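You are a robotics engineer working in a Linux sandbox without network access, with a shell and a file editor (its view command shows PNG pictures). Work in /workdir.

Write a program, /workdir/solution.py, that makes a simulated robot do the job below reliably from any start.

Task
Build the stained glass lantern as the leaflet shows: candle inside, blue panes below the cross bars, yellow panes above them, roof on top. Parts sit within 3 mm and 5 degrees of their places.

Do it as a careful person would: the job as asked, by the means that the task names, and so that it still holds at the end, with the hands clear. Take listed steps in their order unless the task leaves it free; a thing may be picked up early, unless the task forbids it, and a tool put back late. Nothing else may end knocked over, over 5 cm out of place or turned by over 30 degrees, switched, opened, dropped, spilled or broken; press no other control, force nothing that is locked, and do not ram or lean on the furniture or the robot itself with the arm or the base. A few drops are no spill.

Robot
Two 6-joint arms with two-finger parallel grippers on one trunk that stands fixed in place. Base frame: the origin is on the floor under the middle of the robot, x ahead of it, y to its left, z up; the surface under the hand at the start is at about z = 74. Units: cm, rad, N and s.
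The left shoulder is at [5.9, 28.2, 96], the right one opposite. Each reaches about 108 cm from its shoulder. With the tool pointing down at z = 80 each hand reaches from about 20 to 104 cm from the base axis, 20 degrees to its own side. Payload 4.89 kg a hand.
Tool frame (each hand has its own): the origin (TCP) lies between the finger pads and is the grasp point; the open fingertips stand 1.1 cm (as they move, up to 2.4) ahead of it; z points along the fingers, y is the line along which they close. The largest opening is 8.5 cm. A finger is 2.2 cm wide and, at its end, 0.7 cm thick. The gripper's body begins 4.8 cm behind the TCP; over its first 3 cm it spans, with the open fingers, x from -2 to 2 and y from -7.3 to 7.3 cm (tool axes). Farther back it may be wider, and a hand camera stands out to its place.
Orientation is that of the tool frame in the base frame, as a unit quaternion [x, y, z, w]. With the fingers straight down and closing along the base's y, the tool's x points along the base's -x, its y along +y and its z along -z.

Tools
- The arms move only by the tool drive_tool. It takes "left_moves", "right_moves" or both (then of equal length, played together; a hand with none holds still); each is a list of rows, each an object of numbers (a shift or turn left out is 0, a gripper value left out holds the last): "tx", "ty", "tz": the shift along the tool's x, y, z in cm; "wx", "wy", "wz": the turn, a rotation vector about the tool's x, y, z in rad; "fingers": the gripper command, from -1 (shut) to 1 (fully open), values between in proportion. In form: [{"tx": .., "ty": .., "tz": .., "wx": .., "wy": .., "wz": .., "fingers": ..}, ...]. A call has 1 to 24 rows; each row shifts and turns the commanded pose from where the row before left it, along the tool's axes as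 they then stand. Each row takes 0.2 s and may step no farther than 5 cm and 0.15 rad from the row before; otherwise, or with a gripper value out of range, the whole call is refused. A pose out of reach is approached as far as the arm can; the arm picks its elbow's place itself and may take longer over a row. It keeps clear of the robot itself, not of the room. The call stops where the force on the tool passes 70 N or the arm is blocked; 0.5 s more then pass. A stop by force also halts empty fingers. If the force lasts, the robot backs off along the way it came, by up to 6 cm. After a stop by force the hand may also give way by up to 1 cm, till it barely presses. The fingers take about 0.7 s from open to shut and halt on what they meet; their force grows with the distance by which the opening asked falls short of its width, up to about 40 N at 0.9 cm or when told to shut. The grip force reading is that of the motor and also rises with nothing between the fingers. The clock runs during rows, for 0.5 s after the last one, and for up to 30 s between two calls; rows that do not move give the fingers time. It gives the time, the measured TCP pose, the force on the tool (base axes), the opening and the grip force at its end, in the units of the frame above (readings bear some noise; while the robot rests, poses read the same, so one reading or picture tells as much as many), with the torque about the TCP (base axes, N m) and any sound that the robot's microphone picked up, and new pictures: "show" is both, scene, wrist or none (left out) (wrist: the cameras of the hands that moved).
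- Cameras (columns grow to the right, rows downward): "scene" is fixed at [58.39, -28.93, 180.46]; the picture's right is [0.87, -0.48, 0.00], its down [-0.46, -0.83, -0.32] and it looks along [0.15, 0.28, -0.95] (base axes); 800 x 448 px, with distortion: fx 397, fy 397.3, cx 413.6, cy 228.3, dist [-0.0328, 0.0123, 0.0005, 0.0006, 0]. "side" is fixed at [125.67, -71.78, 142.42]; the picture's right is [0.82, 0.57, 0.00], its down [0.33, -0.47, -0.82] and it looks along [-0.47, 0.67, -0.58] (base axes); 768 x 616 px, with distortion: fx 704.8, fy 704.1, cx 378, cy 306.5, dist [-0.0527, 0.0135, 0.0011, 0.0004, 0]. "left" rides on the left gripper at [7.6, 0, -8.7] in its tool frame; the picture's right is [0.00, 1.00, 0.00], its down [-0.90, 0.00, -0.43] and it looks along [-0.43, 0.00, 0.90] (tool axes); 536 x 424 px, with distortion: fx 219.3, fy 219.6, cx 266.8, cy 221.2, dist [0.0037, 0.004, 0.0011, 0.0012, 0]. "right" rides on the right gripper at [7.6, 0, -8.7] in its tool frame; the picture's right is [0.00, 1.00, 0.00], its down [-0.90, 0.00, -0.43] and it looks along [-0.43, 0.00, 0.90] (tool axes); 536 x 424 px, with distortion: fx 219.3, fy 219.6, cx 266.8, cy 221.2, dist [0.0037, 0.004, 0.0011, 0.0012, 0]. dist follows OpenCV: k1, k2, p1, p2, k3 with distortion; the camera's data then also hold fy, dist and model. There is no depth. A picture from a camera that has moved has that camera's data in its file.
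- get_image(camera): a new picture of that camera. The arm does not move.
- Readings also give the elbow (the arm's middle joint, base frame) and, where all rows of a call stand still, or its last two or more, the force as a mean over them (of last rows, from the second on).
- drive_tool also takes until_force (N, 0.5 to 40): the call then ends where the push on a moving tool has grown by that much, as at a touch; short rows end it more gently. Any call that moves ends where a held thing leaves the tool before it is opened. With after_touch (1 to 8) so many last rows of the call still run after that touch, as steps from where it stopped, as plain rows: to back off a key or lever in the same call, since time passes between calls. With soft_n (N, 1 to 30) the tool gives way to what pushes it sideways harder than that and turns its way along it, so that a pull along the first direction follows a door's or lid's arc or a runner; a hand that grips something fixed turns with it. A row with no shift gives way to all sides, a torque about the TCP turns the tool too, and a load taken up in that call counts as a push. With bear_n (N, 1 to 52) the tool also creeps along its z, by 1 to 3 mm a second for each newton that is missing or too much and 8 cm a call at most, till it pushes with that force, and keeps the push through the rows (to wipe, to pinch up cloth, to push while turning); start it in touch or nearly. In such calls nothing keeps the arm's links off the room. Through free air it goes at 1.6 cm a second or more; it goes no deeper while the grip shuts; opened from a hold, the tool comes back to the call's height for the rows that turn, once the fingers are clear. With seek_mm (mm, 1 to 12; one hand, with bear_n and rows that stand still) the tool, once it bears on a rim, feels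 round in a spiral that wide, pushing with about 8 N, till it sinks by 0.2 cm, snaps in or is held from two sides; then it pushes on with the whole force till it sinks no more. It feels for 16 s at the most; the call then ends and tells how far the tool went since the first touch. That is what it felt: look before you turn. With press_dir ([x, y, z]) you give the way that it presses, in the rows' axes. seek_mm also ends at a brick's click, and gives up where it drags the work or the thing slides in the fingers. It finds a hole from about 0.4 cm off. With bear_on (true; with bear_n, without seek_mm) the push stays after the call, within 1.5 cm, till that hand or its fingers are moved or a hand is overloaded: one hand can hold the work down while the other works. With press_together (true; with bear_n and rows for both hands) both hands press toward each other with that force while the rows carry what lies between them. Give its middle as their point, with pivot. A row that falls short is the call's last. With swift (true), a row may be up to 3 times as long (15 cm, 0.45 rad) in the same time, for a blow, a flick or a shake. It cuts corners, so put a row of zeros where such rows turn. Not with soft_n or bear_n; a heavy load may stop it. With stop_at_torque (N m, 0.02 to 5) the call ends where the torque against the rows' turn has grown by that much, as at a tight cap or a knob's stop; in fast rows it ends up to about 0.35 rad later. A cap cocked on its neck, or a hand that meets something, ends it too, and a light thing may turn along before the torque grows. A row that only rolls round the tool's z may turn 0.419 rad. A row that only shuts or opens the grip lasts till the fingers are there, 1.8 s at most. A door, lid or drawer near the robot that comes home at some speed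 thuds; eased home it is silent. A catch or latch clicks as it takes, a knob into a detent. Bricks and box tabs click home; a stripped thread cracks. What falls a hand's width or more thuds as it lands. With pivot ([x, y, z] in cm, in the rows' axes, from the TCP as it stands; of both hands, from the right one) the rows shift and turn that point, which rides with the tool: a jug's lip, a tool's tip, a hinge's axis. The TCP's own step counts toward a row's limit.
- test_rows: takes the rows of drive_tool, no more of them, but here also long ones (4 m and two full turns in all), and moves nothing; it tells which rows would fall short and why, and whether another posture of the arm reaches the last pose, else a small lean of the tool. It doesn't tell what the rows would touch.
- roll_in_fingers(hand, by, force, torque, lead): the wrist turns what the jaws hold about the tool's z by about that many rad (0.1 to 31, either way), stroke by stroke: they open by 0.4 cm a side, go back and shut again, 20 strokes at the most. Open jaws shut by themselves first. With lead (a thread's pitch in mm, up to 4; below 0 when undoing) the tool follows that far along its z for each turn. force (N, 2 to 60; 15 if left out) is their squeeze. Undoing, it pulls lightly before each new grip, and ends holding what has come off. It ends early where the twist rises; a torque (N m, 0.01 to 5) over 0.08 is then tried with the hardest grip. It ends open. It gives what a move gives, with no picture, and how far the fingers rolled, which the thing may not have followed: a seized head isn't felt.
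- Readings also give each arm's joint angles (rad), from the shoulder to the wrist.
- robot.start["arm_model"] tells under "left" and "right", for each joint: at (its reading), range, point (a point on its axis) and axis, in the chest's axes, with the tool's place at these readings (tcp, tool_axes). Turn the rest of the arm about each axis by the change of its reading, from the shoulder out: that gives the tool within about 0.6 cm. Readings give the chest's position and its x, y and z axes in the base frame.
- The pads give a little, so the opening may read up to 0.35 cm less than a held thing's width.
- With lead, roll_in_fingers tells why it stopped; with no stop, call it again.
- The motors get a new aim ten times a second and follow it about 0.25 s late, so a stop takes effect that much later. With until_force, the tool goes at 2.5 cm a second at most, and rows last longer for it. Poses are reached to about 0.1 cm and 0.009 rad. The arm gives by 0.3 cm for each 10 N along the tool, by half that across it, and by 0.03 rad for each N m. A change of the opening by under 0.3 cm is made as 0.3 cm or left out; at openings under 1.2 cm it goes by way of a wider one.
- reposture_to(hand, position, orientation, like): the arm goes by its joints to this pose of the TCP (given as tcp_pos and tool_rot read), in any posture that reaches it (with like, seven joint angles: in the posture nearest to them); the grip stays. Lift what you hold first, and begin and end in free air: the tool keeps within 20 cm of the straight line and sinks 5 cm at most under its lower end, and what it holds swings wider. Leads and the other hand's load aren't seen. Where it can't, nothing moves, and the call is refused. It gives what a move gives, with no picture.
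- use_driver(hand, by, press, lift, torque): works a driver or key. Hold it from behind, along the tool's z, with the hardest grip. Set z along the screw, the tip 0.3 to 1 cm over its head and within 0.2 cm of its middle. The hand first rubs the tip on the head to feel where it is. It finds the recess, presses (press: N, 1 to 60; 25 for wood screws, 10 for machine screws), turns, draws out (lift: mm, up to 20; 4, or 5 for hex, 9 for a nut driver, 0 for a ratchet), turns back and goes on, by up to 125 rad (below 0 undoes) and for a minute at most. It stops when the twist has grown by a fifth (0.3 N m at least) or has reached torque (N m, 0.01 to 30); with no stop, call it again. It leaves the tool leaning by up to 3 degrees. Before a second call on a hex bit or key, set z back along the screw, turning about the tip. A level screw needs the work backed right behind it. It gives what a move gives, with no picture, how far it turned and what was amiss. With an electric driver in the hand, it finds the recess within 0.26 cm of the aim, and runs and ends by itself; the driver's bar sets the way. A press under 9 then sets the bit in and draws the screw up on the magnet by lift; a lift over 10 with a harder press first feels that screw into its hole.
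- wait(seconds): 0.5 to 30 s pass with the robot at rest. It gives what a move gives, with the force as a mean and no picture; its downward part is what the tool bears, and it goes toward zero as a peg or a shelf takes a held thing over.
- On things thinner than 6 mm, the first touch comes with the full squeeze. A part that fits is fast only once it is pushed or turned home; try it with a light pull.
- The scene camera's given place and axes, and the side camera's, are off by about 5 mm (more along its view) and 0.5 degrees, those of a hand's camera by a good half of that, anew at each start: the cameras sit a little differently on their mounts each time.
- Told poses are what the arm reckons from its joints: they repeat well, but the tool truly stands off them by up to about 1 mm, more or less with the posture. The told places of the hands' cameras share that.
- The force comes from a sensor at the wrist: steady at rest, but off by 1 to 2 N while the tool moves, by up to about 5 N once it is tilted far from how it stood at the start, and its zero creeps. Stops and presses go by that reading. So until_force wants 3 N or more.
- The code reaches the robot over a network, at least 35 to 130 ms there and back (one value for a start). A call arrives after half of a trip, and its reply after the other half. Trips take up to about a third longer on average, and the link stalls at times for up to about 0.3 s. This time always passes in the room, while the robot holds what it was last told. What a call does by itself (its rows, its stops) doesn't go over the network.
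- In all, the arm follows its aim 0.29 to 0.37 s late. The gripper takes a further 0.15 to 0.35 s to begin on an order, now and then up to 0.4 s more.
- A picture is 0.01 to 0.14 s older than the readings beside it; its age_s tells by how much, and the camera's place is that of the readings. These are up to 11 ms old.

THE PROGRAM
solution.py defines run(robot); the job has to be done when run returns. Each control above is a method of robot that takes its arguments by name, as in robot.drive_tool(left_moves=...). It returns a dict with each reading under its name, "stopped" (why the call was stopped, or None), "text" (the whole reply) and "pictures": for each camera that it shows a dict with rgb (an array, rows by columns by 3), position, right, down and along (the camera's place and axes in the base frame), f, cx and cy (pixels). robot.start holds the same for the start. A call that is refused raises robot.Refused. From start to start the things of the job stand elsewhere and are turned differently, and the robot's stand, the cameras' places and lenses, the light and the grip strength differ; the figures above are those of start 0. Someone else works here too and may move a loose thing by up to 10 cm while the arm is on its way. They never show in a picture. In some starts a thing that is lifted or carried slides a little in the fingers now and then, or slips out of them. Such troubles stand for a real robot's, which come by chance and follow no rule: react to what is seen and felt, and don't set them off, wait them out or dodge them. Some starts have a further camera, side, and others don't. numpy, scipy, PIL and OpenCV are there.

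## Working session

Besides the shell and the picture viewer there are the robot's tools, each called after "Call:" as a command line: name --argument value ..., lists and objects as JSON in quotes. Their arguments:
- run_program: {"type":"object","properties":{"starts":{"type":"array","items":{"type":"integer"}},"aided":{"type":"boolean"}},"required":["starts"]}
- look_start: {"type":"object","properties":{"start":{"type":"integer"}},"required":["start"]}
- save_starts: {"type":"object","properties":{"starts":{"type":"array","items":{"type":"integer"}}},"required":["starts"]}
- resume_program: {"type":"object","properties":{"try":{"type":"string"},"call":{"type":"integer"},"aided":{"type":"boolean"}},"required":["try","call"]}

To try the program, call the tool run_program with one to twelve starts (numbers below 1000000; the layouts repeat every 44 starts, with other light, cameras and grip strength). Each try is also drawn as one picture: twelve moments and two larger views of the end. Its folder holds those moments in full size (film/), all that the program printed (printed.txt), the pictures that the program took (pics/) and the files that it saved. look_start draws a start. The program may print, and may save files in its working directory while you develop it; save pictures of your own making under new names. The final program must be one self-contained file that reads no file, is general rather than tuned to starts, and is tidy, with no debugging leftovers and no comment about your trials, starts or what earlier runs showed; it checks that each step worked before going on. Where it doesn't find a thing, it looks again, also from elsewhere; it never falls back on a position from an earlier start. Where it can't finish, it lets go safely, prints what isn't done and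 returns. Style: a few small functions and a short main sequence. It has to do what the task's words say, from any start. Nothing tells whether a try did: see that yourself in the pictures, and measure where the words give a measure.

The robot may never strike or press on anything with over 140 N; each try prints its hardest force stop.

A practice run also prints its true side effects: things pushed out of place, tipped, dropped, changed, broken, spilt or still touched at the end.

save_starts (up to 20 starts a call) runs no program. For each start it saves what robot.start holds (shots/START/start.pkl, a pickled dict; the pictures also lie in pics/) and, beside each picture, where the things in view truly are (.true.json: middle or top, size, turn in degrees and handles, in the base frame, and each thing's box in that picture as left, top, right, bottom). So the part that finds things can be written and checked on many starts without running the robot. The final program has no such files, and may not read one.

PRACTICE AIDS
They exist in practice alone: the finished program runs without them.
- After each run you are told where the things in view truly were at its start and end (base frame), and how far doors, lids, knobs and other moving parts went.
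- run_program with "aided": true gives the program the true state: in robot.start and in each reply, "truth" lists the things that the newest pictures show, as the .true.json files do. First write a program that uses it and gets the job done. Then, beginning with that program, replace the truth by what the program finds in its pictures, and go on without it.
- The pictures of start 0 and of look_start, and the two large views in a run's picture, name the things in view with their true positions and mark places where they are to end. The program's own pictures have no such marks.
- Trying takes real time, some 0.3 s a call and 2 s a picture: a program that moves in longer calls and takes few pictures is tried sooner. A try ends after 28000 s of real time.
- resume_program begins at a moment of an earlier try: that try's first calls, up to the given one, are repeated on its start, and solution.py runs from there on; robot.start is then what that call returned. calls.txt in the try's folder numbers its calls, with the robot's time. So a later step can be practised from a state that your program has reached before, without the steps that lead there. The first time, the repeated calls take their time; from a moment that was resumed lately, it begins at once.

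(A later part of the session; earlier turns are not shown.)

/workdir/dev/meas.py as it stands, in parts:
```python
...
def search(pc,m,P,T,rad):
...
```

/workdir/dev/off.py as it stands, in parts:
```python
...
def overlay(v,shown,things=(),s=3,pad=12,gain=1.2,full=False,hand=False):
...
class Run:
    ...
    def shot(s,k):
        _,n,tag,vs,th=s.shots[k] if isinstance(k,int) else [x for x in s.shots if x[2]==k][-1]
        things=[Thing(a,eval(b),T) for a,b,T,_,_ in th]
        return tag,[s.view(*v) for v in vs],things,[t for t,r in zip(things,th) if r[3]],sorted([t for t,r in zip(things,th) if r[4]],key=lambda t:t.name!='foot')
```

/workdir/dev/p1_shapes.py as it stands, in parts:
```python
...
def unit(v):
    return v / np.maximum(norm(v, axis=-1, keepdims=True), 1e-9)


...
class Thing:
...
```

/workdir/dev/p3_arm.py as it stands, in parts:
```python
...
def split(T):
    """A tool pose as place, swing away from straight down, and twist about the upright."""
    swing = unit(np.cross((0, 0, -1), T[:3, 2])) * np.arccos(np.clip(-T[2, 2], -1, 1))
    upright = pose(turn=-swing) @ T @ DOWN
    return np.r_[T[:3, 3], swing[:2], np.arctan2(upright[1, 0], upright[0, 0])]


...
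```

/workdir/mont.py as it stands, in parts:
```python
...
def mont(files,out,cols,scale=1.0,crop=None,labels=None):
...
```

```bash
cd /workdir/runs; grep -v 'best_fit\|drive\|settle\|grip ' 012_start0/out.txt | cut -c1-170 | sed -n 20,175p
```

```text
33 53s c21 sweep post [] []
33 53s c21 sweep blue pane [] []
33 53s c21 sweep yellow pane [] []
33 53s c24   locate cross bar s 0.44 0.44 at [82.28 -2.84 74.5 ] moved [-0.058  0.025 -0.   ] -0.012 [ERR [-0.119 -0.136 -0.   ]]
33 53s c24   locate cross bar s 0.41 0.41 at [69.08  3.01 75.1 ] moved [0.014 0.061 0.   ] -0.003 
33 53s c25   locate cross bar s 0.40 0.40 at [77.2   4.64 75.1 ] moved [-0.033  0.019  0.   ] 0.007 [ERR [-0.095 -0.057  0.   ]]
33 53s c25   locate cross bar s 0.35 0.35 at [84.75  3.02 75.1 ] moved [ 0.016 -0.005  0.   ] -0.009 [ERR [-0.053 -0.084  0.   ]]
33 53s c25 sweep cross bar [0.383 0.363 0.351 0.336 0.221 0.2  ] [[82.28 -2.84 74.5 ] [69.08  3.01 75.1 ] [77.2   4.64 75.1 ] [84.75  3.02 75.1 ]]
36 66s c26   locate foot s 0.60 0.60 at [ 88.26 -12.36  75.6 ] moved [ 0.052 -0.005 -0.   ] 0.000 [ERR [-0.142 -0.058 -0.   ]]
39 71s c26  drag [ 88.26 -12.36  75.6 ] to [ 81.25 -12.41  74.  ] turn [-0.] right 9
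45 82s c26   locate foot s 0.62 0.62 at [ 81.37 -12.53  75.6 ] moved [-0.018  0.082  0.   ] 0.004 [ERR [-0.027 -0.133  0.   ]]
47 85s c27   locate foot s 0.63 0.63 at [ 81.37 -12.53  75.6 ] moved [-0.     0.008 -0.   ] -0.001 [ERR [-0.035 -0.133  0.   ]]
49 88s c27   locate foot s 0.63 0.63 at [ 81.34 -12.54  75.6 ] moved [-0.012  0.027  0.   ] 0.000 [ERR [-0.062 -0.142  0.   ]]
49 88s c27   locate foot s 0.62 0.62 at [ 81.36 -12.54  75.6 ] moved [ 0.008 -0.021  0.   ] -0.000 [ERR [-0.041 -0.136  0.   ]]
49 88s c28 install sleeve [ 70.6  -24.24  76.  ] to [0.  0.  2.6]
52 93s c28   locate sleeve s 0.66 0.66 at [ 70.67 -24.15  76.  ] moved [0.075 0.072 0.   ] -0.000 [ERR [-0.131 -0.055  0.   ]]
61 108s c29   locate foot s 0.61 0.61 at [ 81.38 -12.5   75.6 ] moved [ 0.034 -0.017  0.   ] -0.001 [ERR [-0.021 -0.104  0.   ]]
62 108s c29   side s 0.53 [ 0.086 -0.042  0.055]
62 108s c29   measure sleeve s 0.61 [-0.023 -0.002 -0.013] [-0.003] [ERR [-0.073 -0.091  0.043]] [ERR [-0.021 -0.101  0.   ]]
65 114s c29   lowered sleeve left -0.01 of 0.60 [0 0] 4 [0.  0.7 0.9]
69 122s c29   pressed sleeve left 0.01 4 [-0.5 -0.1  0.8] [ERR [-0.021 -0.101  0.   ]]
71 123s c29   seated sleeve [ERR [-0.021 -0.101  0.   ]]
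73 128s c29 install candle [ 71.93 -34.03  77.8 ] to [0. 0. 3.]
76 131s c29   locate candle s 0.58 0.58 at [ 71.97 -33.95  77.8 ] moved [ 0.06   0.075 -0.   ] -0.001 [ERR [-0.126 -0.047  0.   ]]
85 147s c30   locate foot s 0.56 0.55 at [ 81.33 -12.49  75.6 ] moved [ 0.007  0.046 -0.   ] 0.003 [ERR [-0.066 -0.09   0.   ]]
86 147s c30   side s 0.51 [ 0.113 -0.042  0.031]
86 147s c30   measure candle s 0.54 [ 0.07  -0.002 -0.042] [-0.005] [ERR [-0.145 -0.068  0.062]] [ERR [-0.06  -0.085  0.   ]]
88 154s c30   lowered candle left 0.05 of 2.40 [0 0] 4 [-0.2  0.5  0.7]
92 163s c30   pressed candle left 0.05 4 [-0.7 -0.1  2.3] [ERR [-0.16  -0.085  0.   ]]
94 164s c30   seated candle [ERR [-0.16  -0.085  0.   ]]
96 169s c31 install post [ 72.29 -38.73  82.1 ] to [-3.8 -3.8  0.8]
100 175s c31   locate post s 0.52 0.61 at [ 71.97 -38.64  82.1 ] moved [-0.317  0.105 -0.   ] -0.022 [ERR [-0.133 -0.041  0.   ]]
109 191s c32   locate foot s 0.55 0.54 at [ 81.3  -12.53  75.6 ] moved [-0.051  0.032 -0.   ] 0.003 [ERR [-0.095 -0.134  0.   ]]
110 191s c32   side s 0.55 [ 0.152 -0.026  0.133]
110 191s c33   measure post s 0.56 [ 0.068 -0.006  0.011] [-0.003] [ERR [-0.117 -0.071  0.029]] [ERR [-0.095 -0.122  0.   ]]
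112 198s c33   lowered post left -0.02 of 2.40 [0 0] 4 [0.1 0.  0.2]
116 205s c33   pressed post left -0.02 4 [0.  0.1 1. ] [ERR [-0.11  -0.013 -0.   ]]
118 206s c33   seated post [ERR [-0.11  -0.013 -0.   ]]
120 212s c33 install post [ 72.14 -45.44  82.1 ] to [ 3.8 -3.8  0.8]
123 217s c33   locate post s 0.61 0.63 at [ 72.09 -45.45  82.1 ] moved [-0.051 -0.009 -0.   ] 0.002 [ERR [-0.111 -0.05   0.   ]]
132 237s c37   locate foot s 0.54 0.53 at [ 81.33 -12.51  75.6 ] moved [ 0.011 -0.023  0.   ] 0.002 [ERR [-0.071 -0.113  0.   ]]
133 237s c38   side s 0.49 [ 0.099 -0.034  0.029]
133 237s c38   measure post s 0.57 [-0.026 -0.006 -0.023] [0.] [ERR [-0.042 -0.084 -0.037]] [ERR [-0.065 -0.107  0.   ]]
137 246s c38   lowered post left 0.00 of 2.40 [0 0] 4 [-0.1  0.1  0.6]
141 254s c38   pressed post left -0.03 4 [-0.4  0.1  0.5] [ERR [-0.079 -0.116 -0.   ]]
143 255s c38   seated post [ERR [-0.079 -0.116 -0.   ]]
145 260s c38 install post [ 78.9  -38.46  82.1 ] to [-3.8  3.8  0.8]
148 264s c38   locate post s 0.54 0.66 at [ 78.96 -38.5   82.1 ] moved [ 0.064 -0.041  0.   ] -0.001 [ERR [-0.137 -0.097 -0.   ]]
157 280s c39   locate foot s 0.51 0.50 at [ 81.28 -12.49  75.6 ] moved [ 0.01   0.059 -0.   ] -0.004 [ERR [-0.123 -0.092  0.   ]]
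158 280s c40   side s 0.55 [ 0.128 -0.055  0.026]
158 280s c40   measure post s 0.58 [-0.013 -0.    -0.004] [0.005] [ERR [-0.191 -0.113  0.015]] [ERR [-0.118 -0.086  0.   ]]
163 290s c40   lowered post left 0.04 of 2.40 [0 0] 4 [-0.1  0.5  0.2]
167 298s c40   pressed post left -0.05 4 [-0.1  0.1  0.5] [ERR [-0.12  -0.059  0.   ]]
169 299s c40   seated post [ERR [-0.12  -0.059  0.   ]]
171 304s c40 install post [ 79.15 -45.29  82.1 ] to [3.8 3.8 0.8]
174 308s c40   locate post s 0.57 0.60 at [ 79.09 -45.29  82.1 ] moved [-0.056  0.01  -0.   ] -0.003 [ERR [-0.112 -0.086  0.   ]]
183 325s c42   locate foot s 0.50 0.50 at [ 81.36 -12.47  75.6 ] moved [ 0.018 -0.079  0.   ] -0.004 [ERR [-0.038 -0.075  0.   ]]
184 325s c42   side s 0.52 [ 0.062 -0.024 -0.099]
184 325s c43   measure post s 0.58 [-0.001 -0.011  0.033] [-0.007] [ERR [-0.089 -0.072 -0.053]] [ERR [-0.027 -0.067  0.   ]]
186 332s c43   lowered post left -0.05 of 2.40 [0 0] 4 [-0.4  0.3  0.8]
190 340s c43   pressed post left -0.03 4 [-0.2  0.4  0. ] [ERR [-0.082 -0.051 -0.   ]]
192 341s c43   seated post [ERR [-0.082 -0.051 -0.   ]]
194 345s c43 install blue pane [79.59 12.48 77.3 ] to [ 0.  -3.8  3.2]
197 350s c44   locate blue pane s 0.63 0.69 at [79.53 12.39 77.3 ] moved [-0.094  0.065  0.   ] 0.007 
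206 366s c45   locate foot s 0.48 0.48 at [ 81.33 -12.59  75.6 ] moved [-0.129  0.034 -0.   ] 0.004 [ERR [-0.072 -0.193  0.   ]]
207 366s c46   side s 0.47 [ 0.196 -0.141  0.07 ]
207 366s c46   measure blue pane s 0.45 [ 0.144  0.016 -0.152] [0.004]  [ERR [-0.041 -0.191  0.   ]]
210 378s c46   lowered blue pane left 0.09 of 12.60 [0 0] 4 [-0.1 -0.4  0.7]
214 386s c46   pressed blue pane left 0.00 4 [-0.5 -0.3  1. ] 
216 387s c46   seated blue pane 
219 396s c46 install blue pane [84.73 12.4  77.3 ] by left 1
222 402s c47   locate blue pane s 0.49 0.57 at [84.78 12.51 77.3 ] moved [ 0.107 -0.05  -0.   ] -0.005 [ERR [-0.024  0.011  0.   ]]
230 418s c48  hand over blue pane to right at [72.03  4.26 81.99] [ERR [ 0.029  0.064 -0.007]]
243 442s c50   locate foot s 0.52 0.51 at [ 81.26 -12.49  75.6 ] moved [0.092 0.104 0.   ] -0.002 [ERR [-0.137 -0.091  0.   ]]
244 442s c50   side s 0.48 [ 0.139 -0.045  0.005]
244 442s c50   measure blue pane s 0.64 [ 0.289 -0.005 -0.185] [0.002] [ERR [-0.235 -0.076  0.086]] [ERR [-0.13  -0.076  0.   ]]
247 454s c51   lowered blue pane left 0.15 of 12.60 [0 0] 4 [-0.1  0.1  0.7]
248 455s c51   lowered blue pane left 0.15 of 12.60 [0 0] 8 [-0.2 -0.3  0.4]
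249 457s c51   lowered blue pane left 0.13 of 12.60 [0 0] 16 [-0.9  0.1  1.9]
253 465s c51   pressed blue pane left -0.04 4 [-0.2 -0.1  0.1] [ERR [-0.251 -0.063  0.   ]]
255 466s c51   seated blue pane [ERR [-0.251 -0.063  0.   ]]
258 474s c51 install blue pane [79.6  21.72 77.3 ] by left 1
261 480s c52   locate blue pane s 0.52 0.66 at [79.57 21.6  77.3 ] moved [-0.127  0.021  0.   ] -0.001 [ERR [-0.026 -0.104  0.   ]]
270 501s c53  hand over blue pane to right at [71.85  4.52 82.01] [ERR [-0.05   0.024  0.005]]
283 525s c55   locate foot s 0.51 0.50 at [ 81.34 -12.49  75.6 ] moved [-0.006 -0.074  0.   ] 0.000 [ERR [-0.057 -0.089  0.   ]]
284 525s c55   side s 0.52 [ 0.032 -0.045  0.063]
284 525s c56   measure blue pane s 0.53 [ 0.216 -0.003 -0.09 ] [0.023] [ERR [-0.094 -0.102  0.08 ]] [ERR [-0.05 -0.08  0.  ]]
289 539s c56   lowered blue pane left 0.09 of 12.60 [0 0] 4 [-0.8  0.  -0.4]
293 547s c56   pressed blue pane left -0.05 4 [-0.9  0.1  0.9] [ERR [-0.13  -0.094 -0.   ]]
295 548s c56   seated blue pane [ERR [-0.13  -0.094 -0.   ]]
298 556s c56 install blue pane [84.77 21.58 77.3 ] by left 1
301 562s c57   locate blue pane s 0.43 0.57 at [84.72 21.63 77.3 ] moved [ 0.048  0.05  -0.   ] 0.003 [ERR [-0.076 -0.071  0.   ]]
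309 584s c58  hand over blue pane to right at [72.04  4.42 81.89] [ERR [-0.064  0.016 -0.007]]
322 608s c60   locate foot s 0.51 0.48 at [ 81.33 -12.57  75.6 ] moved [-0.088  0.011 -0.   ] 0.005 [ERR [-0.068 -0.167  0.   ]]
323 608s c61   side s 0.48 [ 0.228 -0.076  0.051]
323 608s c61   measure blue pane s 0.43 [ 0.486  0.019 -0.103] [0.] [ERR [-0.007 -0.513 -0.038]] [ERR [-0.037 -0.182  0.   ]]
325 612s c61   lowered blue pane left 12.58 of 12.60 [0 0] 4 [-0.8 -0.2  1. ]
326 614s c61   lowered blue pane left 12.59 of 12.60 [0 0] 8 [-0.8  0.   1.4]
329 618s c61   lowered blue pane left 12.60 of 12.60 [0 0] 4 [-1.  -0.3  0.9]
330 620s c61   lowered blue pane left 12.60 of 12.60 [0 0] 8 [-0.3  0.2  2.1]
333 624s c61   lowered blue pane left 12.61 of 12.60 [0.2 0] 4 [-0.4 -0.2  0.8]
334 625s c61   lowered blue pane left 12.61 of 12.60 [0.2 0] 8 [-0.3 -0.2  1.2]
337 627s c62   locate foot s 0.51 0.49 at [ 81.32 -12.58  75.6 ] moved [ 0.003  0.048 -0.   ] 0.001 [ERR [-0.084 -0.175  0.   ]]
338 627s c62   side s 0.48 [ 0.253 -0.08   0.043]
338 627s c63   measure blue pane s 0.56 [ 0.022  0.023 -0.023] [-0.001] [ERR [-0.027 -0.521  0.013]] [ERR [-0.061 -0.184  0.   ]]
341 633s c63   lowered blue pane left 12.65 of 12.60 [0 0] 4 [-0.4 -0.6  0.7]
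342 635s c63   lowered blue pane left 12.64 of 12.60 [0 0] 8 [-0.3 -0.1  1.3]
346 646s c63   lowered blue pane left 0.05 of 12.60 [-0.2 0] 4 [-0.5 -0.3  0.4]
350 654s c63   pressed blue pane left -0.02 4 [-0.6  0.2  1.4] [ERR [-0.149 -0.185  0.   ]]
352 655s c63   seated blue pane [ERR [-0.049 -0.185  0.   ]]
354 662s c63 install cross bar [69.08  3.01 75.1 ] to [ 0.  -3.8  8.6]
358 666s c63   locate cross bar s 0.36 0.36 at [69.16  3.04 75.1 ] moved [ 0.025 -0.078 -0.   ] 0.003 
367 682s c65   locate foot s 0.49 0.47 at [ 81.35 -12.55  75.6 ] moved [ 0.038 -0.012  0.   ] -0.002 [ERR [-0.046 -0.147  0.   ]]
368 682s c66   side s 0.46 [ 0.145 -0.08   0.089]
368 682s c66   measure cross bar s 0.25 [ 0.046  0.013 -0.061] [0.002]  [ERR [-0.016 -0.146  0.   ]]
371 691s c66   lowered cross bar left 0.04 of 7.20 [0 0] 4 [-0.4  0.2  0.5]
375 699s c66   pressed cross bar left -0.04 4 [-0.4 -0.1  0.7] 
377 700s c66   seated cross bar 
379 706s c66 install cross bar [77.2   4.64 75.1 ] to [-3.8  0.   8.6]
383 711s c67   locate cross bar s 0.37 0.37 at [77.18  4.63 75.1 ] moved [-0.027  0.002 -0.   ] 0.006 [ERR [-0.117 -0.073 -0.   ]]
392 726s c68   locate foot s 0.54 0.52 at [ 81.29 -12.48  75.6 ] moved [ 0.063  0.094 -0.   ] -0.004 [ERR [-0.105 -0.075  0.   ]]
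393 726s c69   side s 0.47 [ 0.093 -0.023  0.047]
393 726s c69   measure cross bar s 0.39 [-0.006 -0.001 -0.053] [0.005] [ERR [-0.078 -0.067  0.103]] [ERR [-0.101 -0.072  0.   ]]
396 736s c69   lowered cross bar left 0.09 of 7.20 [0 0] 4 [-0.4  0.3  0.4]
400 743s c69   pressed cross bar left -0.03 4 [-0.8 -0.3  0.9] [ERR [-0.121 -0.059  0.   ]]
402 744s c69   seated cross bar [ERR [-0.121 -0.059  0.   ]]
404 750s c70 install cross bar [84.75  3.02 75.1 ] to [3.8 0.  8.6]
409 758s c71   locate cross bar s 0.41 0.41 at [84.75  2.99 75.1 ] moved [-0.022  0.001 -0.   ] 0.001 [ERR [-0.055 -0.106  0.   ]]
419 775s c73   locate foot s 0.52 0.50 at [ 81.35 -12.47  75.6 ] moved [ 0.007 -0.045  0.   ] 0.004 [ERR [-0.055 -0.069  0.   ]]
420 775s c73   side s 0.54 [ 0.041 -0.019  0.085]
420 775s c73   measure cross bar s 0.40 [ 0.074 -0.004 -0.023] [0.004] [ERR [-0.113 -0.047  0.054]] [ERR [-0.047 -0.056  0.   ]]
424 786s c74   lowered cross bar left 0.04 of 7.20 [0 0] 4 [-0.6  0.2  0.6]
428 793s c74   pressed cross bar left -0.05 4 [-0.6  0.1  0.8] [ERR [-0.041 -0.068 -0.   ]]
430 794s c74   seated cross bar [ERR [-0.041 -0.068 -0.   ]]
432 800s c74  restage cross bar [82.28 -2.84 74.5 ] by right to [79.92  0.99 74.6 ] [0.]
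436 807s c75   locate cross bar s 0.50 0.50 at [82.39 -2.74 74.5 ] moved [ 0.122  0.079 -0.   ] -0.001 [ERR [-0.012 -0.038 -0.   ]]
444 821s c75 install cross bar [79.92  0.99 75.1 ] to [0.  3.8 8.6]
447 826s c75   locate cross bar s 0.51 0.51 at [79.84  0.94 75.1 ] moved [-0.083 -0.044 -0.   ] 0.003 [ERR [-0.061 -0.058 -0.   ]]
456 843s c78   locate foot s 0.51 0.49 at [ 81.31 -12.54  75.6 ] moved [-0.087  0.034 -0.   ] 0.003 [ERR [-0.088 -0.139  0.   ]]
457 843s c78   side s 0.47 [ 0.255 -0.044  0.045]
457 843s c78   measure cross bar s 0.25 [ 0.148  0.01  -0.155] [0.041] [ERR [-0.023 -0.299  0.214]] [ERR [-0.079 -0.14   0.   ]]
462 856s c78   lowered cross bar left 0.32 of 7.20 [0 0] 4 [-0.4  0.2  0.6]
463 857s c78   lowered cross bar left 0.24 of 7.20 [0 0] 8 [-0.5  0.  -0.1]
464 860s c78   lowered cross bar left 0.13 of 7.20 [0 0] 16 [-0.7 -0.1  1.2]
468 867s c78   pressed cross bar left -0.05 4 [-0.9  0.2  0.8] [ERR [-0.067 -0.244  0.   ]]
470 868s c78   seated cross bar [ERR [-0.067 -0.244  0.   ]]
472 874s c79 install yellow pane [69.12 12.43 77.3 ] to [ 0.  -3.8  9.6]
476 878s c79   locate yellow pane s 0.54 0.71 at [69.12 12.43 77.3 ] moved [-0.002 -0.001 -0.   ] 0.002 
485 896s c82   locate foot s 0.48 0.46 at [ 81.32 -12.56  75.6 ] moved [-0.019  0.003 -0.   ] -0.005 [ERR [-0.083 -0.159  0.   ]]
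486 896s c82   side s 0.45 [ 0.166 -0.065  0.069]
486 896s c83   measure yellow pane s 0.38 [ 0.216  0.003 -0.041] [-0.006]  [ERR [-0.053 -0.167  0.   ]]
489 906s c83   lowered yellow pane left 0.06 of 6.20 [0 0] 4 [-0.7  0.   0.6]
493 914s c83   pressed yellow pane left -0.04 4 [-0.3  0.3  0.5] 
495 914s c83   seated yellow pane 
497 920s c83 install yellow pane [74.32 12.44 77.3 ] to [-3.8  0.   9.6]
501 928s c84   locate yellow pane s 0.56 0.65 at [74.34 12.44 77.3 ] moved [ 0.001 -0.018  0.   ] 0.001 [ERR [ 0.041 -0.058  0.   ]]
```

```bash
cd /workdir/dev; cat off.py vv.py rm.py; cd ../runs; for s in 0 3 4 7 9 15 17 26; do echo == $s; grep 'lowered' 012_start$s/out.txt | awk '{ $2="";$3="";$4=""; print }' | sed 's/\[[^]]*\]$//; s/ left//; s/blue pane/B/; s/yellow pane/Y/; s/cross bar/X/; s/ of [0-9.]*//; s/\[0 0\]//' | tr -s ' ' | tr '\n' '|'; echo; done
```

```text
"""offline helpers"""
import pickle,glob,sys,os,time
sys.path.append('/workdir'); from mont import mont
D='/workdir/dev/'
for f in sorted(glob.glob(D+'p[0-9]_*.py')): exec(compile(open(f).read(),f,'exec'))
np.set_printoptions(precision=3,suppress=True,linewidth=200)
class FA:
    def __init__(s,side): s.side=side; s.mount=np.eye(4); s.tone=None
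def mkT(p,R): T=np.eye(4); T[:3,:3]=R; T[:3,3]=p; return T
def oldviews(run):
    L=pickle.load(open(glob.glob(f'/workdir/runs/{run}/log.pkl')[0],'rb')); arms={s:FA(s) for s in('left','right')}; V=[]
    for l in L:
        hands=[Thing('hand',gripper(round(min(8.5,l['w']),1)),mkT(l['p'],l['R']))]
        if l.get('other'): hands.append(Thing('hand',gripper(round(min(8.5,l['other'][2]),1)),mkT(*l['other'][:2])))
        v=View(l['pic'],arms[l['side']],hands); v.truth=l['truth']; v.tag=l['tag']; V.append(v)
    return V
def overlay(v,shown,things=(),s=3,pad=12,gain=1.2,full=False,hand=False):
    P=[v.edges_of(t,things)[0] for t in shown]
    if hand: P+=[carry(h.T,h.shape.points) for h in v.hands]
    uv=v.pixels(np.vstack(P)); uv=uv[v.within(uv,0)]
    if full or not len(uv): lo,hi=np.array([0,0]),v.size
    else: lo=np.maximum(0,uv.min(0)-pad).astype(int); hi=np.minimum(v.size,uv.max(0)+pad).astype(int)
    s=min(s,900/(hi-lo).max())
    im=cv2.resize(v.rgb[lo[1]:hi[1],lo[0]:hi[0]],None,fx=s,fy=s,interpolation=cv2.INTER_CUBIC); im=np.ascontiguousarray(np.clip(im*gain,0,255).astype(np.uint8))
    for p in (uv-lo+.5)*s-.5: cv2.circle(im,(int(round(p[0])),int(round(p[1]))),1 if s>2 else 0,(0,255,0),-1)
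    return im
import json
from PIL import Image
class NODBG:
    verbose=True
    def note(s,*a):
        f=lambda x: np.array2string(x,precision=3 if np.abs(x).max(initial=0)<1 else 2) if isinstance(x,np.ndarray) else ('['+' '.join(map(f,x))+']' if isinstance(x,(list,tuple)) else str(x))
        if s.verbose: print(*map(f,a))
    def __getattr__(s,k): return lambda *a,**k: None
DBG=NODBG()
def records(run):
    d=glob.glob(f'/workdir/runs/{run}')[0]; R=[]
    with open(d+'/log.pkl','rb') as f:
        while True:
            try: R.append(pickle.load(f))
            except Exception: break
    return d,R
class Run:
    def __init__(s,run):
        s.d,s.R=records(run); s.arms={k:FA(k) for k in('left','right')}; s.raw={r[1]:r for r in s.R if r[0]=='view'}; s.shots=[r for r in s.R if r[0]=='shot']
        s.truth=next((r[5] for r in s.raw.values() if r[5]),None)
    def view(s,n,T=None,wood=None):
        _,n,side,pic,hands,truth=s.raw[n]
        f=sorted(glob.glob(f'{s.d}/pics/*_{side}.png'),key=lambda p:int(os.path.basename(p).split('_')[0]))[1+[k for k,r in s.raw.items() if r[2]==side].index(n)]
        v=View(dict(pic,rgb=np.array(Image.open(f).convert('RGB'))),s.arms[side],[Thing('hand',gripper(round(min(max(o,0),8.5),1)),H) for H,o in hands])
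        v.n,v.truth=n,truth
        if T is not None: v.T=T; v.arm.mount=inv(v.told)@T
        if wood is not None: v.arm.wood=wood
        return v
    def shot(s,k):
        _,n,tag,vs,th=s.shots[k] if isinstance(k,int) else [x for x in s.shots if x[2]==k][-1]
        things=[Thing(a,eval(b),T) for a,b,T,_,_ in th]
        return tag,[s.view(*v) for v in vs],things,[t for t,r in zip(things,th) if r[3]],sorted([t for t,r in zip(things,th) if r[4]],key=lambda t:t.name!='foot')
"""view raw views: run:n,n"""
from off import *
ims=[];labs=[]
for a in sys.argv[1:]:
    run,ns=a.split(':'); r=Run(run.replace('_','_start'))
    for n in ns.split(','):
        v=r.view(int(n)); ims.append(np.clip(v.rgb*1.15,0,255).astype(np.uint8)); labs.append(f'{run} {n} {v.arm.side}')
mont(ims,'/tmp/a.png',min(3,len(ims)),1.2,labels=labs)
"""replay measure on recorded views"""
import off; from off import *
class RB:
    start={'arm_model':{s:{'point':[[6,y,0]]} for s,y in(('left',42),('right',-42))},'chest position':[0,0,96],
       **{s+k:v for s in('left','right') for k,v in(('_tcp_pos',[60,0,100]),('_tool_rot',[0,1,0,0]),('_width',8.5),('_wrist_force',[0,0,0]))}}
def err(t):
    c=[np.array(x['centre']) for x in TR or [] if x['name'].split()[-1]==t.name.split()[-1]]
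    e=min((t.middle-x for x in c),key=norm,default=None)
    return e if e is not None and norm(e)<2 else ''
NODBG.error=staticmethod(err)
def setup(r,k):
    global TR
    tag,V,things,shown,lan=r.shot(k); b=Bench(RB); b.things+=things; b.lantern=sorted(lan,key=lambda t:t.name!='foot'); TR=V[0].truth
    part=[t for t in shown if t not in lan][-1]
    sv={v[0]:v for v in r.shots[[s[2] for s in r.shots].index('survey')][3]}
    for v in V:
        n=[n for n in sv if r.raw[n][2]==v.arm.side][0]; m=inv(r.view(n).told)@sv[n][1]; v.arm.mount=m; v.T=v.told@m
    b.right.look=lambda:V[0]; b.left.look=lambda:V[1]; b.right.T=V[0].hands[0].T; b.right.width=r.raw[V[0].n][4][0][1]; b.right.held=part
    pre=[s for s in r.shots[:k] if s[2].startswith('before')][-1:]
    if pre:
        for t,x in zip(things,pre[0][4]): t.T=x[2]
    else:
        prev=[s for s in r.shots[:k] if s[2]=='locate '+part.name][-1]; shift(lan,[x[2] for x in prev[4] if x[0]=='foot'][0]@inv(b.foot.T))
        e=err(part); f=err(b.foot); m=part.middle-(e-f if len(e) and len(f) else 0); part.T=flat(*m,split(part.T@DOWN)[5])@pose(-part.shape.middle)
    return b,V,part
def replay(r,k):
    b,V,part=setup(r,k)
    try: measure(b)
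    except Setback as e: print('SETBACK',e)
    return b,V,part
if __name__=='__main__':
    note=DBG.note; DBG.note=lambda *a: note(*a) if not a[0].startswith('  locate') else None
    for run in sys.argv[1:]:
        r=Run(run.replace('_','_start')); print('==',run)
        for k,s in enumerate(r.shots):
            if s[2].startswith('measure'): replay(r,k)
== 0
65 sleeve -0.01 4 |88 candle 0.05 4 |112 post -0.02 4 |137 post 0.00 4 |163 post 0.04 4 |186 post -0.05 4 |210 B 0.09 4 |247 B 0.15 4 |248 B 0.15 8 |249 B 0.13 16 |289 B 0.09 4 |325 B 12.58 4 |326 B 12.59 8 |329 B 12.60 4 |330 B 12.60 8 |333 B 12.61 [0.2 0] 4 |334 B 12.61 [0.2 0] 8 |341 B 12.65 4 |342 B 12.64 8 |346 B 0.05 [-0.2 0] 4 |371 X 0.04 4 |396 X 0.09 4 |424 X 0.04 4 |462 X 0.32 4 |463 X 0.24 8 |464 X 0.13 16 |489 Y 0.06 4 |513 Y 0.11 4 |538 Y 0.11 4 |561 Y 6.29 4 |562 Y 6.27 8 |565 Y 6.31 4 |566 Y 6.29 8 |569 Y 6.30 [0.2 0] 4 |570 Y 6.28 [0.2 0] 8 |577 Y 6.30 4 |578 Y 6.28 8 |581 Y 0.08 [-0.2 0] 4 |
== 3
48 sleeve 0.05 4 |74 candle 0.03 4 |101 post -0.01 4 |127 post 0.02 4 |151 post 2.87 4 |152 post 2.86 8 |153 post 2.86 16 |157 post 2.88 4 |158 post 2.88 8 |159 post 2.88 16 |165 post 2.87 [0.2 0] 4 |166 post 2.87 [0.2 0] 8 |167 post 2.87 [0.2 0] 16 |176 post 2.85 4 |177 post 2.85 8 |178 post 2.85 16 |183 post 2.87 [-0.2 0] 4 |184 post 2.87 [-0.2 0] 8 |185 post 2.87 [-0.2 0] 16 |189 post 2.86 [0 0.2] 4 |190 post 2.86 [0 0.2] 8 |191 post 2.86 [0 0.2] 16 |197 post 2.86 4 |198 post 2.86 8 |199 post 2.86 16 |202 post 2.84 [0 -0.2] 4 |203 post 2.84 [0 -0.2] 8 |204 post 2.84 [0 -0.2] 16 |207 post 2.85 [0.2 0.2] 4 |208 post 2.85 [0.2 0.2] 8 |209 post 2.85 [0.2 0.2] 16 |216 post 2.81 [-0.2 -0.2] 4 |217 post 2.81 [-0.2 -0.2] 8 |218 post 2.81 [-0.2 -0.2] 16 |221 post 2.79 [0.2 -0.2] 4 |222 post 2.78 [0.2 -0.2]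 8 |223 post 2.78 [0.2 -0.2] 16 |226 post 2.79 [-0.2 0.2] 4 |227 post 2.79 [-0.2 0.2] 8 |228 post 2.79 [-0.2 0.2] 16 |259 post 2.78 4 |260 post 2.78 8 |261 post 2.77 16 |267 post 2.79 4 |268 post 2.79 8 |269 post 2.79 16 |275 post 2.79 [0.2 0] 4 |276 post 2.79 [0.2 0] 8 |277 post 2.78 [0.2 0] 16 |286 post 2.78 4 |287 post 2.78 8 |288 post 2.78 16 |292 post 2.76 [-0.2 0] 4 |293 post 2.76 [-0.2 0] 8 |294 post 2.76 [-0.2 0] 16 |300 post 2.77 [0 0.2] 4 |301 post 2.76 [0 0.2] 8 |302 post 2.74 [0 0.2] 16 |308 post 2.73 4 |309 post 2.73 8 |310 post 2.73 16 |316 post 2.73 [0 -0.2] 4 |317 post 2.73 [0 -0.2] 8 |318 post 2.73 [0 -0.2] 16 |321 post 2.73 [0.2 0.2] 4 |322 post 2.73 [0.2 0.2] 8 |323 post 2.73 [0.2 0.2] 16 |332 post 2.72 [-0.2 -0.2] 4 |333 post 2.71 [-0.2 -0.2] 8 |334 post 2.71 [-0.2 -0.2] 16 |340 post 2.38 [0.2 -0.2] 4 |341 post 0.32 [0.2 -0.2] 8 |342 post 0.33 [0.2 -0.2] 16 |365 post 0.00 4 |392 B 0.12 4 |393 B 0.12 8 |394 B 0.12 16 |434 B 0.52 4 |435 B 0.52 8 |436 B 0.51 16 |472 B 0.03 4 |510 B 0.12 4 |511 B 0.12 8 |512 B 0.10 16 |537 X 0.18 4 |538 X 0.18 8 |539 X 0.18 16 |564 X 0.09 4 |589 X -0.01 4 |614 X 0.08 4 |637 Y 0.10 4 |662 Y 0.01 4 |687 Y -0.03 4 |711 Y 0.06 4 |
== 4
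48 sleeve -0.01 4 |73 candle 0.06 4 |98 post -0.03 4 |124 post 0.07 4 |148 post 0.00 4 |172 post 0.03 4 |197 B 0.04 4 |225 B 0.04 4 |251 B 0.04 4 |
== 7
64 sleeve 0.03 4 |88 candle 0.01 4 |114 post 0.07 4 |137 post 0.07 4 |163 post 0.02 4 |187 post -0.01 4 |225 B 0.08 4 |262 B 0.06 4 |310 B 0.07 4 |
== 9
64 sleeve -0.00 4 |89 candle 0.00 4 |114 post 0.01 4 |138 post 0.00 4 |161 post 0.06 4 |185 post 0.08 4 |209 B 0.04 4 |
== 15
64 sleeve 0.02 4 |87 candle 0.01 4 |113 post 0.01 4 |136 post -0.02 4 |159 post 0.04 4 |183 post -0.02 4 |281 B 0.17 4 |282 B 0.17 8 |283 B 0.12 16 |319 B 0.09 4 |376 B 0.07 4 |433 B 0.26 4 |434 B 0.24 8 |435 B 0.19 16 |460 X 0.06 4 |485 X 0.03 4 |555 X 0.03 4 |592 X -0.02 4 |616 Y 0.08 4 |640 Y 0.06 4 |663 Y 0.07 4 |698 Y 0.04 4 |
== 17
65 sleeve 0.60 4 |66 sleeve 0.53 8 |69 sleeve 0.12 4 |70 sleeve 0.04 8 |93 candle 0.02 4 |155 post -0.02 4 |179 post 0.01 4 |204 post -0.04 4 |
== 26
```

```bash
cd /workdir/runs; awk '$1>=132 && $1<=160' 012_start3/out.txt | cut -c1-250; echo; awk '$1>=226 && $1<=262' 012_start3/out.txt | grep -v 'best_fit\|drive' | cut -c1-200;  awk '$1>=334 && $1<=350' 012_start3/out.txt | cut -c1-200
```

```text
133 246s c33   seated post [ERR [-0.014  0.139  0.   ]]
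135 251s c33    drive l [ 54.96  25.84 100.19] miss [-0.136 -0.051  0.19 ] F [ 0.  -0.4  0.2] w 8.53 
135 251s c33 install post [ 78.08 -42.49  82.1 ] to [3.8 3.8 0.8]
137 254s c33    grip right 3.2 -> 3.2 F [0.  0.2 0.8]
138 254s c33     best_fit [0.57  0.53  0.516 0.471 0.435]
138 254s c33   locate post s 0.57 0.66 at [ 78.11 -42.51  82.1 ] moved [ 0.033 -0.019  0.   ] -0.000 [ERR [ 0.111  0.094 -0.   ]]
139 256s c33    settle miss [-0.021 -0.024  0.05 ] 0
140 259s c33    drive r [ 78.09 -42.51  87.91] miss [-0.021 -0.004  0.01 ] F [-0.4 -0.2  1.3] w 3.2 
141 260s c33    grip right 0 -> 1.39 F [-0.5 -0.3  1.2]
148 275s c37     best_fit [0.541 0.501 0.266 0.306 0.486]
148 275s c37   locate foot s 0.54 0.54 at [ 78.58 -15.65  75.6 ] moved [ 0.035 -0.006 -0.   ] 0.010 [ERR [ 0.081  0.153 -0.   ]]
149 275s c38     best_fit [0.424 0.221 0.384 0.383 0.322]
149 275s c38   side s 0.42 [-0.046  0.048  0.121]
149 275s c38     best_fit [0.497 0.475 0.477 0.387 0.456 0.491 0.475 0.504 0.467]
149 275s c38   measure post s 0.50 [-0.421  0.02  -0.485] [-0.004] [ERR [0.579 0.199 0.474]] [ERR [ 0.095  0.134 -0.   ]]
150 277s c38    settle miss [-0.005  0.047 -0.006] 0
151 279s c38    drive r [ 80.82 -11.13  90.5 ] miss [-0.    0.05  3.77] F [-0.3  0.1  2.3] w 1.39 STOP
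151 279s c38   lowered post left 2.87 of 2.40 [0 0] 4 [-0.3  0.1  2.3]
152 280s c38    drive r [ 80.82 -11.12  90.49] miss [-0.    0.06  3.76] F [-0.3  0.1  2.8] w 1.39 STOP
152 280s c38   lowered post left 2.86 of 2.40 [0 0] 8 [-0.3  0.1  2.8]
153 282s c38    drive r [ 80.84 -11.11  90.49] miss [0.02 0.07 3.76] F [-0.1  0.2  2.4] w 1.39 STOP
153 282s c38   lowered post left 2.86 of 2.40 [0 0] 16 [-0.1  0.2  2.4]
156 286s c38    settle miss [ 0.015 -0.043  0.014] 1
157 287s c38    drive r [ 80.83 -11.21  90.51] miss [ 0.01 -0.03  3.78] F [ 0.4 -0.3  0.9] w 1.39 STOP
157 287s c38   lowered post left 2.88 of 2.40 [0 0] 4 [ 0.4 -0.3  0.9]
158 289s c38    drive r [ 80.83 -11.2   90.51] miss [ 0.01 -0.02  3.78] F [ 0.1 -0.5  1.5] w 1.39 STOP
158 289s c38   lowered post left 2.88 of 2.40 [0 0] 8 [ 0.1 -0.5  1.5]
159 291s c38    drive r [ 80.86 -11.19  90.51] miss [ 0.04 -0.01  3.78] F [ 0.  -0.2  2. ] w 1.39 STOP
159 291s c38   lowered post left 2.88 of 2.40 [0 0] 16 [ 0.  -0.2  2. ]

226 380s c42   lowered post left 2.79 of 2.40 [-0.2 0.2] 4 [-0.5  0.   0.9]
227 382s c42   lowered post left 2.79 of 2.40 [-0.2 0.2] 8 [-0.4 -0.2  1.4]
228 384s c42   lowered post left 2.79 of 2.40 [-0.2 0.2] 16 [-0.3 -0.1  1.8]
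229 385s c42 SETBACK the post does not go in
233 396s c43    grip left 2.8 -> 2.79 F [-0.2 -0.8 -0.3]
234 399s c43  hand over post to left at [66.67 -8.52 82.39] [ERR [ 0.268 -0.618 -0.207]]
238 405s c43    grip left 0 -> 1.39 F [-1.   1.4 -0.4]
239 407s c43    grip right 2.3899999999999997 -> 2.41 F [0.8 3.5 1.8]
243 413s c43    grip right 3.2 -> 3.2 F [0.7 2.6 1.7]
243 413s c43  hand over post to right at [66.36  3.87 87.51] [ERR [ 0.165 -0.628 -0.19 ]]
247 420s c43    grip right 0 -> 1.39 F [0.1 1.9 2.3]
248 421s c43    grip left 2.3899999999999997 -> 2.35 F [-2.2  0.6 -0.3]
253 436s c43    grip left 8.5 -> 8.53 F [-3.   1.  -0.1]
255 436s c44   locate foot s 0.53 0.53 at [ 78.59 -15.64  75.6 ] moved [0.012 0.009 0.   ] 0.000 [ERR [ 0.091  0.16  -0.   ]]
256 436s c44   side s 0.42 [-0.05   0.022  0.233]
256 436s c44   measure post s 0.53 [ 0.057  0.021 -0.027] [-0.] [ERR [0.52  0.241 0.429]] [ERR [ 0.104  0.144 -0.   ]]
258 440s c44    settle miss [-0.037  0.041  0.059] 1
259 442s c44   lowered post left 2.78 of 2.40 [0 0] 4 [-0.6  0.5  1. ]
260 443s c44   lowered post left 2.78 of 2.40 [0 0] 8 [-0.5  0.3  1.3]
261 446s c44   lowered post left 2.77 of 2.40 [0 0] 16 [-1.   0.4  1.9]
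334 546s c48    drive r [ 81.15 -11.27  90.94] miss [-0.    0.03  3.61] F [-0.8  0.   0.8] w 1.39 STOP
334 546s c48   lowered post left 2.71 of 2.40 [-0.2 -0.2] 16 [-0.8  0.   0.8]
339 552s c48    settle miss [0.038 0.083 0.011] 3
340 554s c48    drive r [ 81.63 -11.09  90.61] miss [0.09 0.11 3.28] F [0.5 0.2 0.2] w 1.39 STOP
340 554s c48   lowered post left 2.38 of 2.40 [0.2 -0.2] 4 [0.5 0.2 0.2]
341 557s c48    drive r [ 81.64 -11.09  88.55] miss [0.1  0.11 1.22] F [-0.4  1.5  1.6] w 1.39 STOP
341 557s c48   lowered post left 0.32 of 2.40 [0.2 -0.2] 8 [-0.4  1.5  1.6]
342 560s c48    drive r [ 81.63 -11.12  88.56] miss [0.09 0.08 1.23] F [-0.4  0.5  1. ] w 1.39 STOP
342 560s c48   lowered post left 0.33 of 2.40 [0.2 -0.2] 16 [-0.4  0.5  1. ]
343 561s c48    grip right 2.3899999999999997 -> 2.41 F [-0.9  0.3  0.3]
345 564s c48    grip right 0 -> 0.0 F [-0.3 -0.1  0. ]
346 568s c48    drive r [ 81.55 -11.18  92.09] miss [0.008 0.015 0.818] F [-0.6 -0.9  1.5] w 0.0 STOP
346 568s c48   pressed post left -0.08 4 [-0.6 -0.9  1.5] [ERR [-0.016  0.19  -0.   ]]
348 569s c48   seated post [ERR [-0.016  0.19  -0.   ]]
350 574s c48    drive l [ 54.88  25.88 100.24] miss [-0.216 -0.011  0.24 ] F [-0.1 -0.6 -0.5] w 8.53 
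350 574s c48 install post [ 78.16 -49.31  82.1 ] to [-3.8  3.8  0.8]
```

```bash
cd /workdir/dev; cat > sv.py <<'EOF'
"""show shots: run:call,call  (overlay)"""
from off import *
ims=[];labs=[]
for a in sys.argv[1:]:
    run,ns=a.split(':'); r=Run(run.replace('_','_start'))
    for n in ns.split(','):
        k=[i for i,s in enumerate(r.shots) if s[1]==int(n)][-1]
        tag,V,things,shown,lan=r.shot(k)
        for v in V[-3:]:
            ims.append(overlay(v,shown,things,s=float(os.environ.get('S',3)),pad=int(os.environ.get('P',25)))); labs.append(f'{run} {v.n} {tag} {v.arm.side}')
mont(ims,'/tmp/a.png',min(int(os.environ.get('C',2)),len(ims)),1,labels=labs)
EOF
grep 'measure post' ../runs/012_start3/out.txt | cut -c1-4 | tr '\n' ' '; python sv.py 012_3:148
```

```text
96 1 122  149  171  195  213  256  281  306  327  363  
```

```bash
cd /workdir/dev; S=4 python sv.py 012_3:149 012_0:323
```

```text
(no output)
```

View /tmp/a.png

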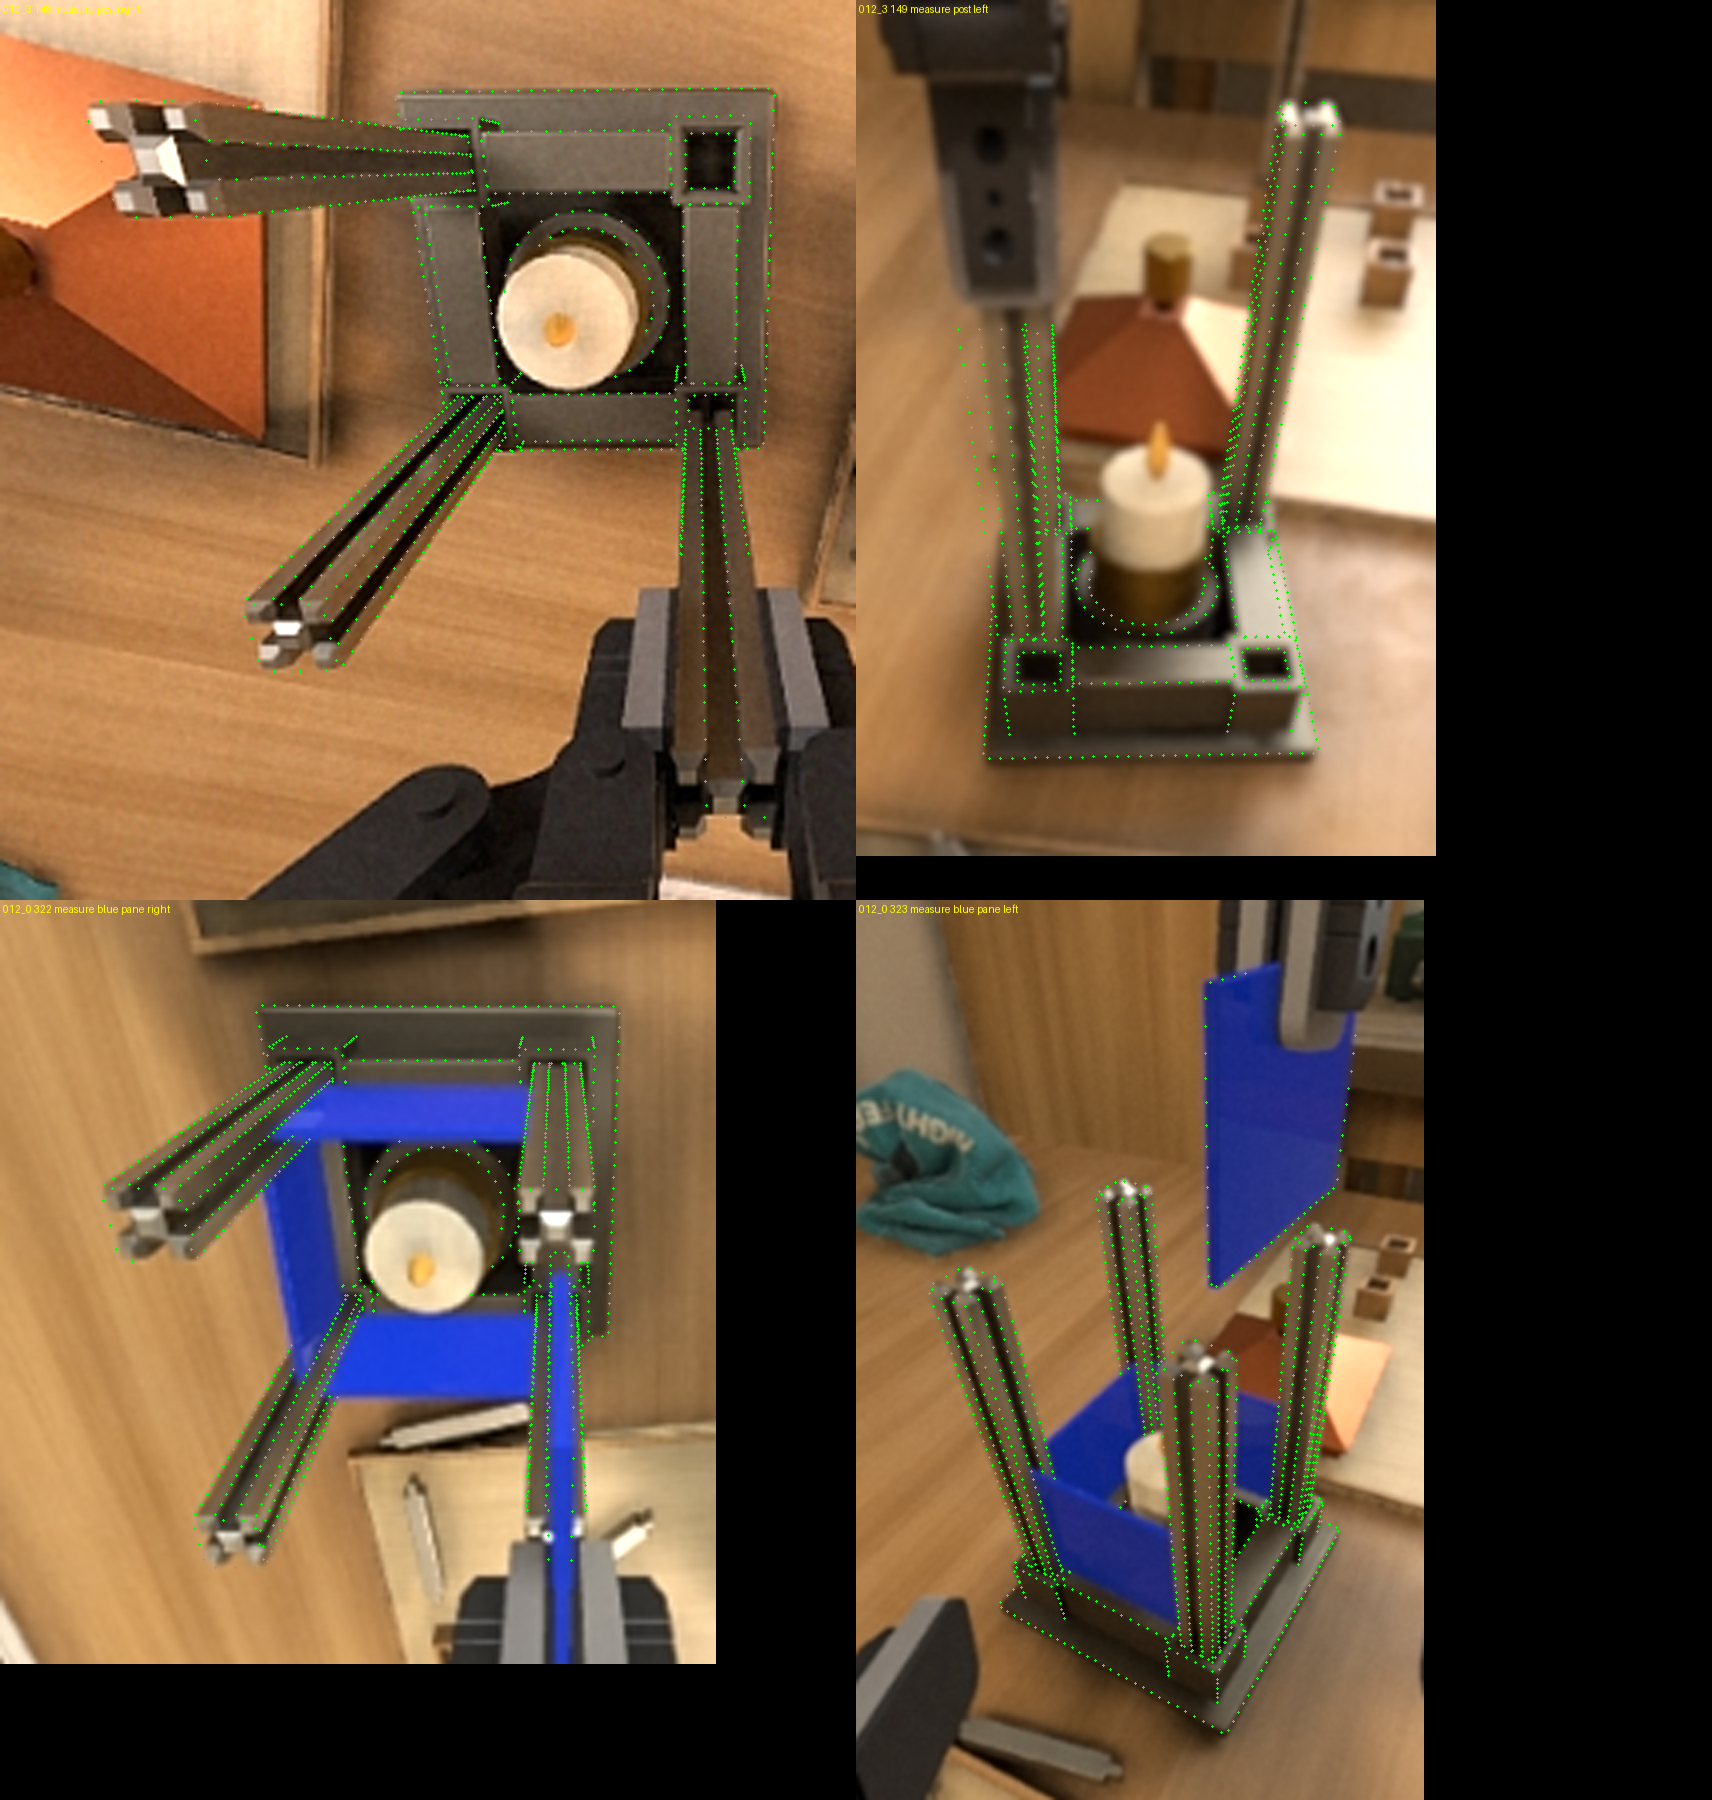

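```bash
cd /workdir/dev; cat > ms.py <<'EOF'
"""in-hand measure stats"""
from off import *
import re
def err(t,TR):
    c=[np.array(x['centre']) for x in TR or [] if x['name'].split()[-1]==t.name.split()[-1]]
    e=min((t.middle-x for x in c),key=norm,default=None)
    return e if e is not None and norm(e)<2 else None
for run in sys.argv[1:]:
    r=Run(run.replace('_','_start')); L={int(l.split()[0]):l for l in open(r.d+'/out.txt') if '  measure' in l}; print('==',run)
    for s in r.shots:
        if s[2].startswith('measure'):
            th=[Thing(a,eval(b),T) for a,b,T,sh,lan in s[4] if sh and not lan]; part=th[-1]; foot=[Thing(a,eval(b),T) for a,b,T,sh,lan in s[4] if a=='foot'][0]
            raw=r.raw[s[3][0][0]]; H=raw[4][0][0]; TR=raw[5]; e,f=err(part,TR),err(foot,TR)
            d=unit(part.middle-s[3][1][1][:3,3]); ang=np.degrees(np.arctan2(abs(d@H[:3,0]),abs(d@H[:3,1])))
            m=re.search(r's (\S+) \[(.*?)\] \[(.*?)\]',L[s[1]])
            print(s[1],part.name[:6].ljust(6),m[1],'shift',np.array(m[2].split(),float)[[0,2]].round(2),'%.2f'%float(m[3]),'obl %.0f'%ang,'err',None if e is None else ((e-f)@H[:3,:3]).round(2))
EOF
python ms.py 012_0 012_3 012_4 012_7 012_9 012_15 012_17 | tr -s ' ' | paste - - | column -t -s$'\t'
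```

```text
bash: column: command not found
```

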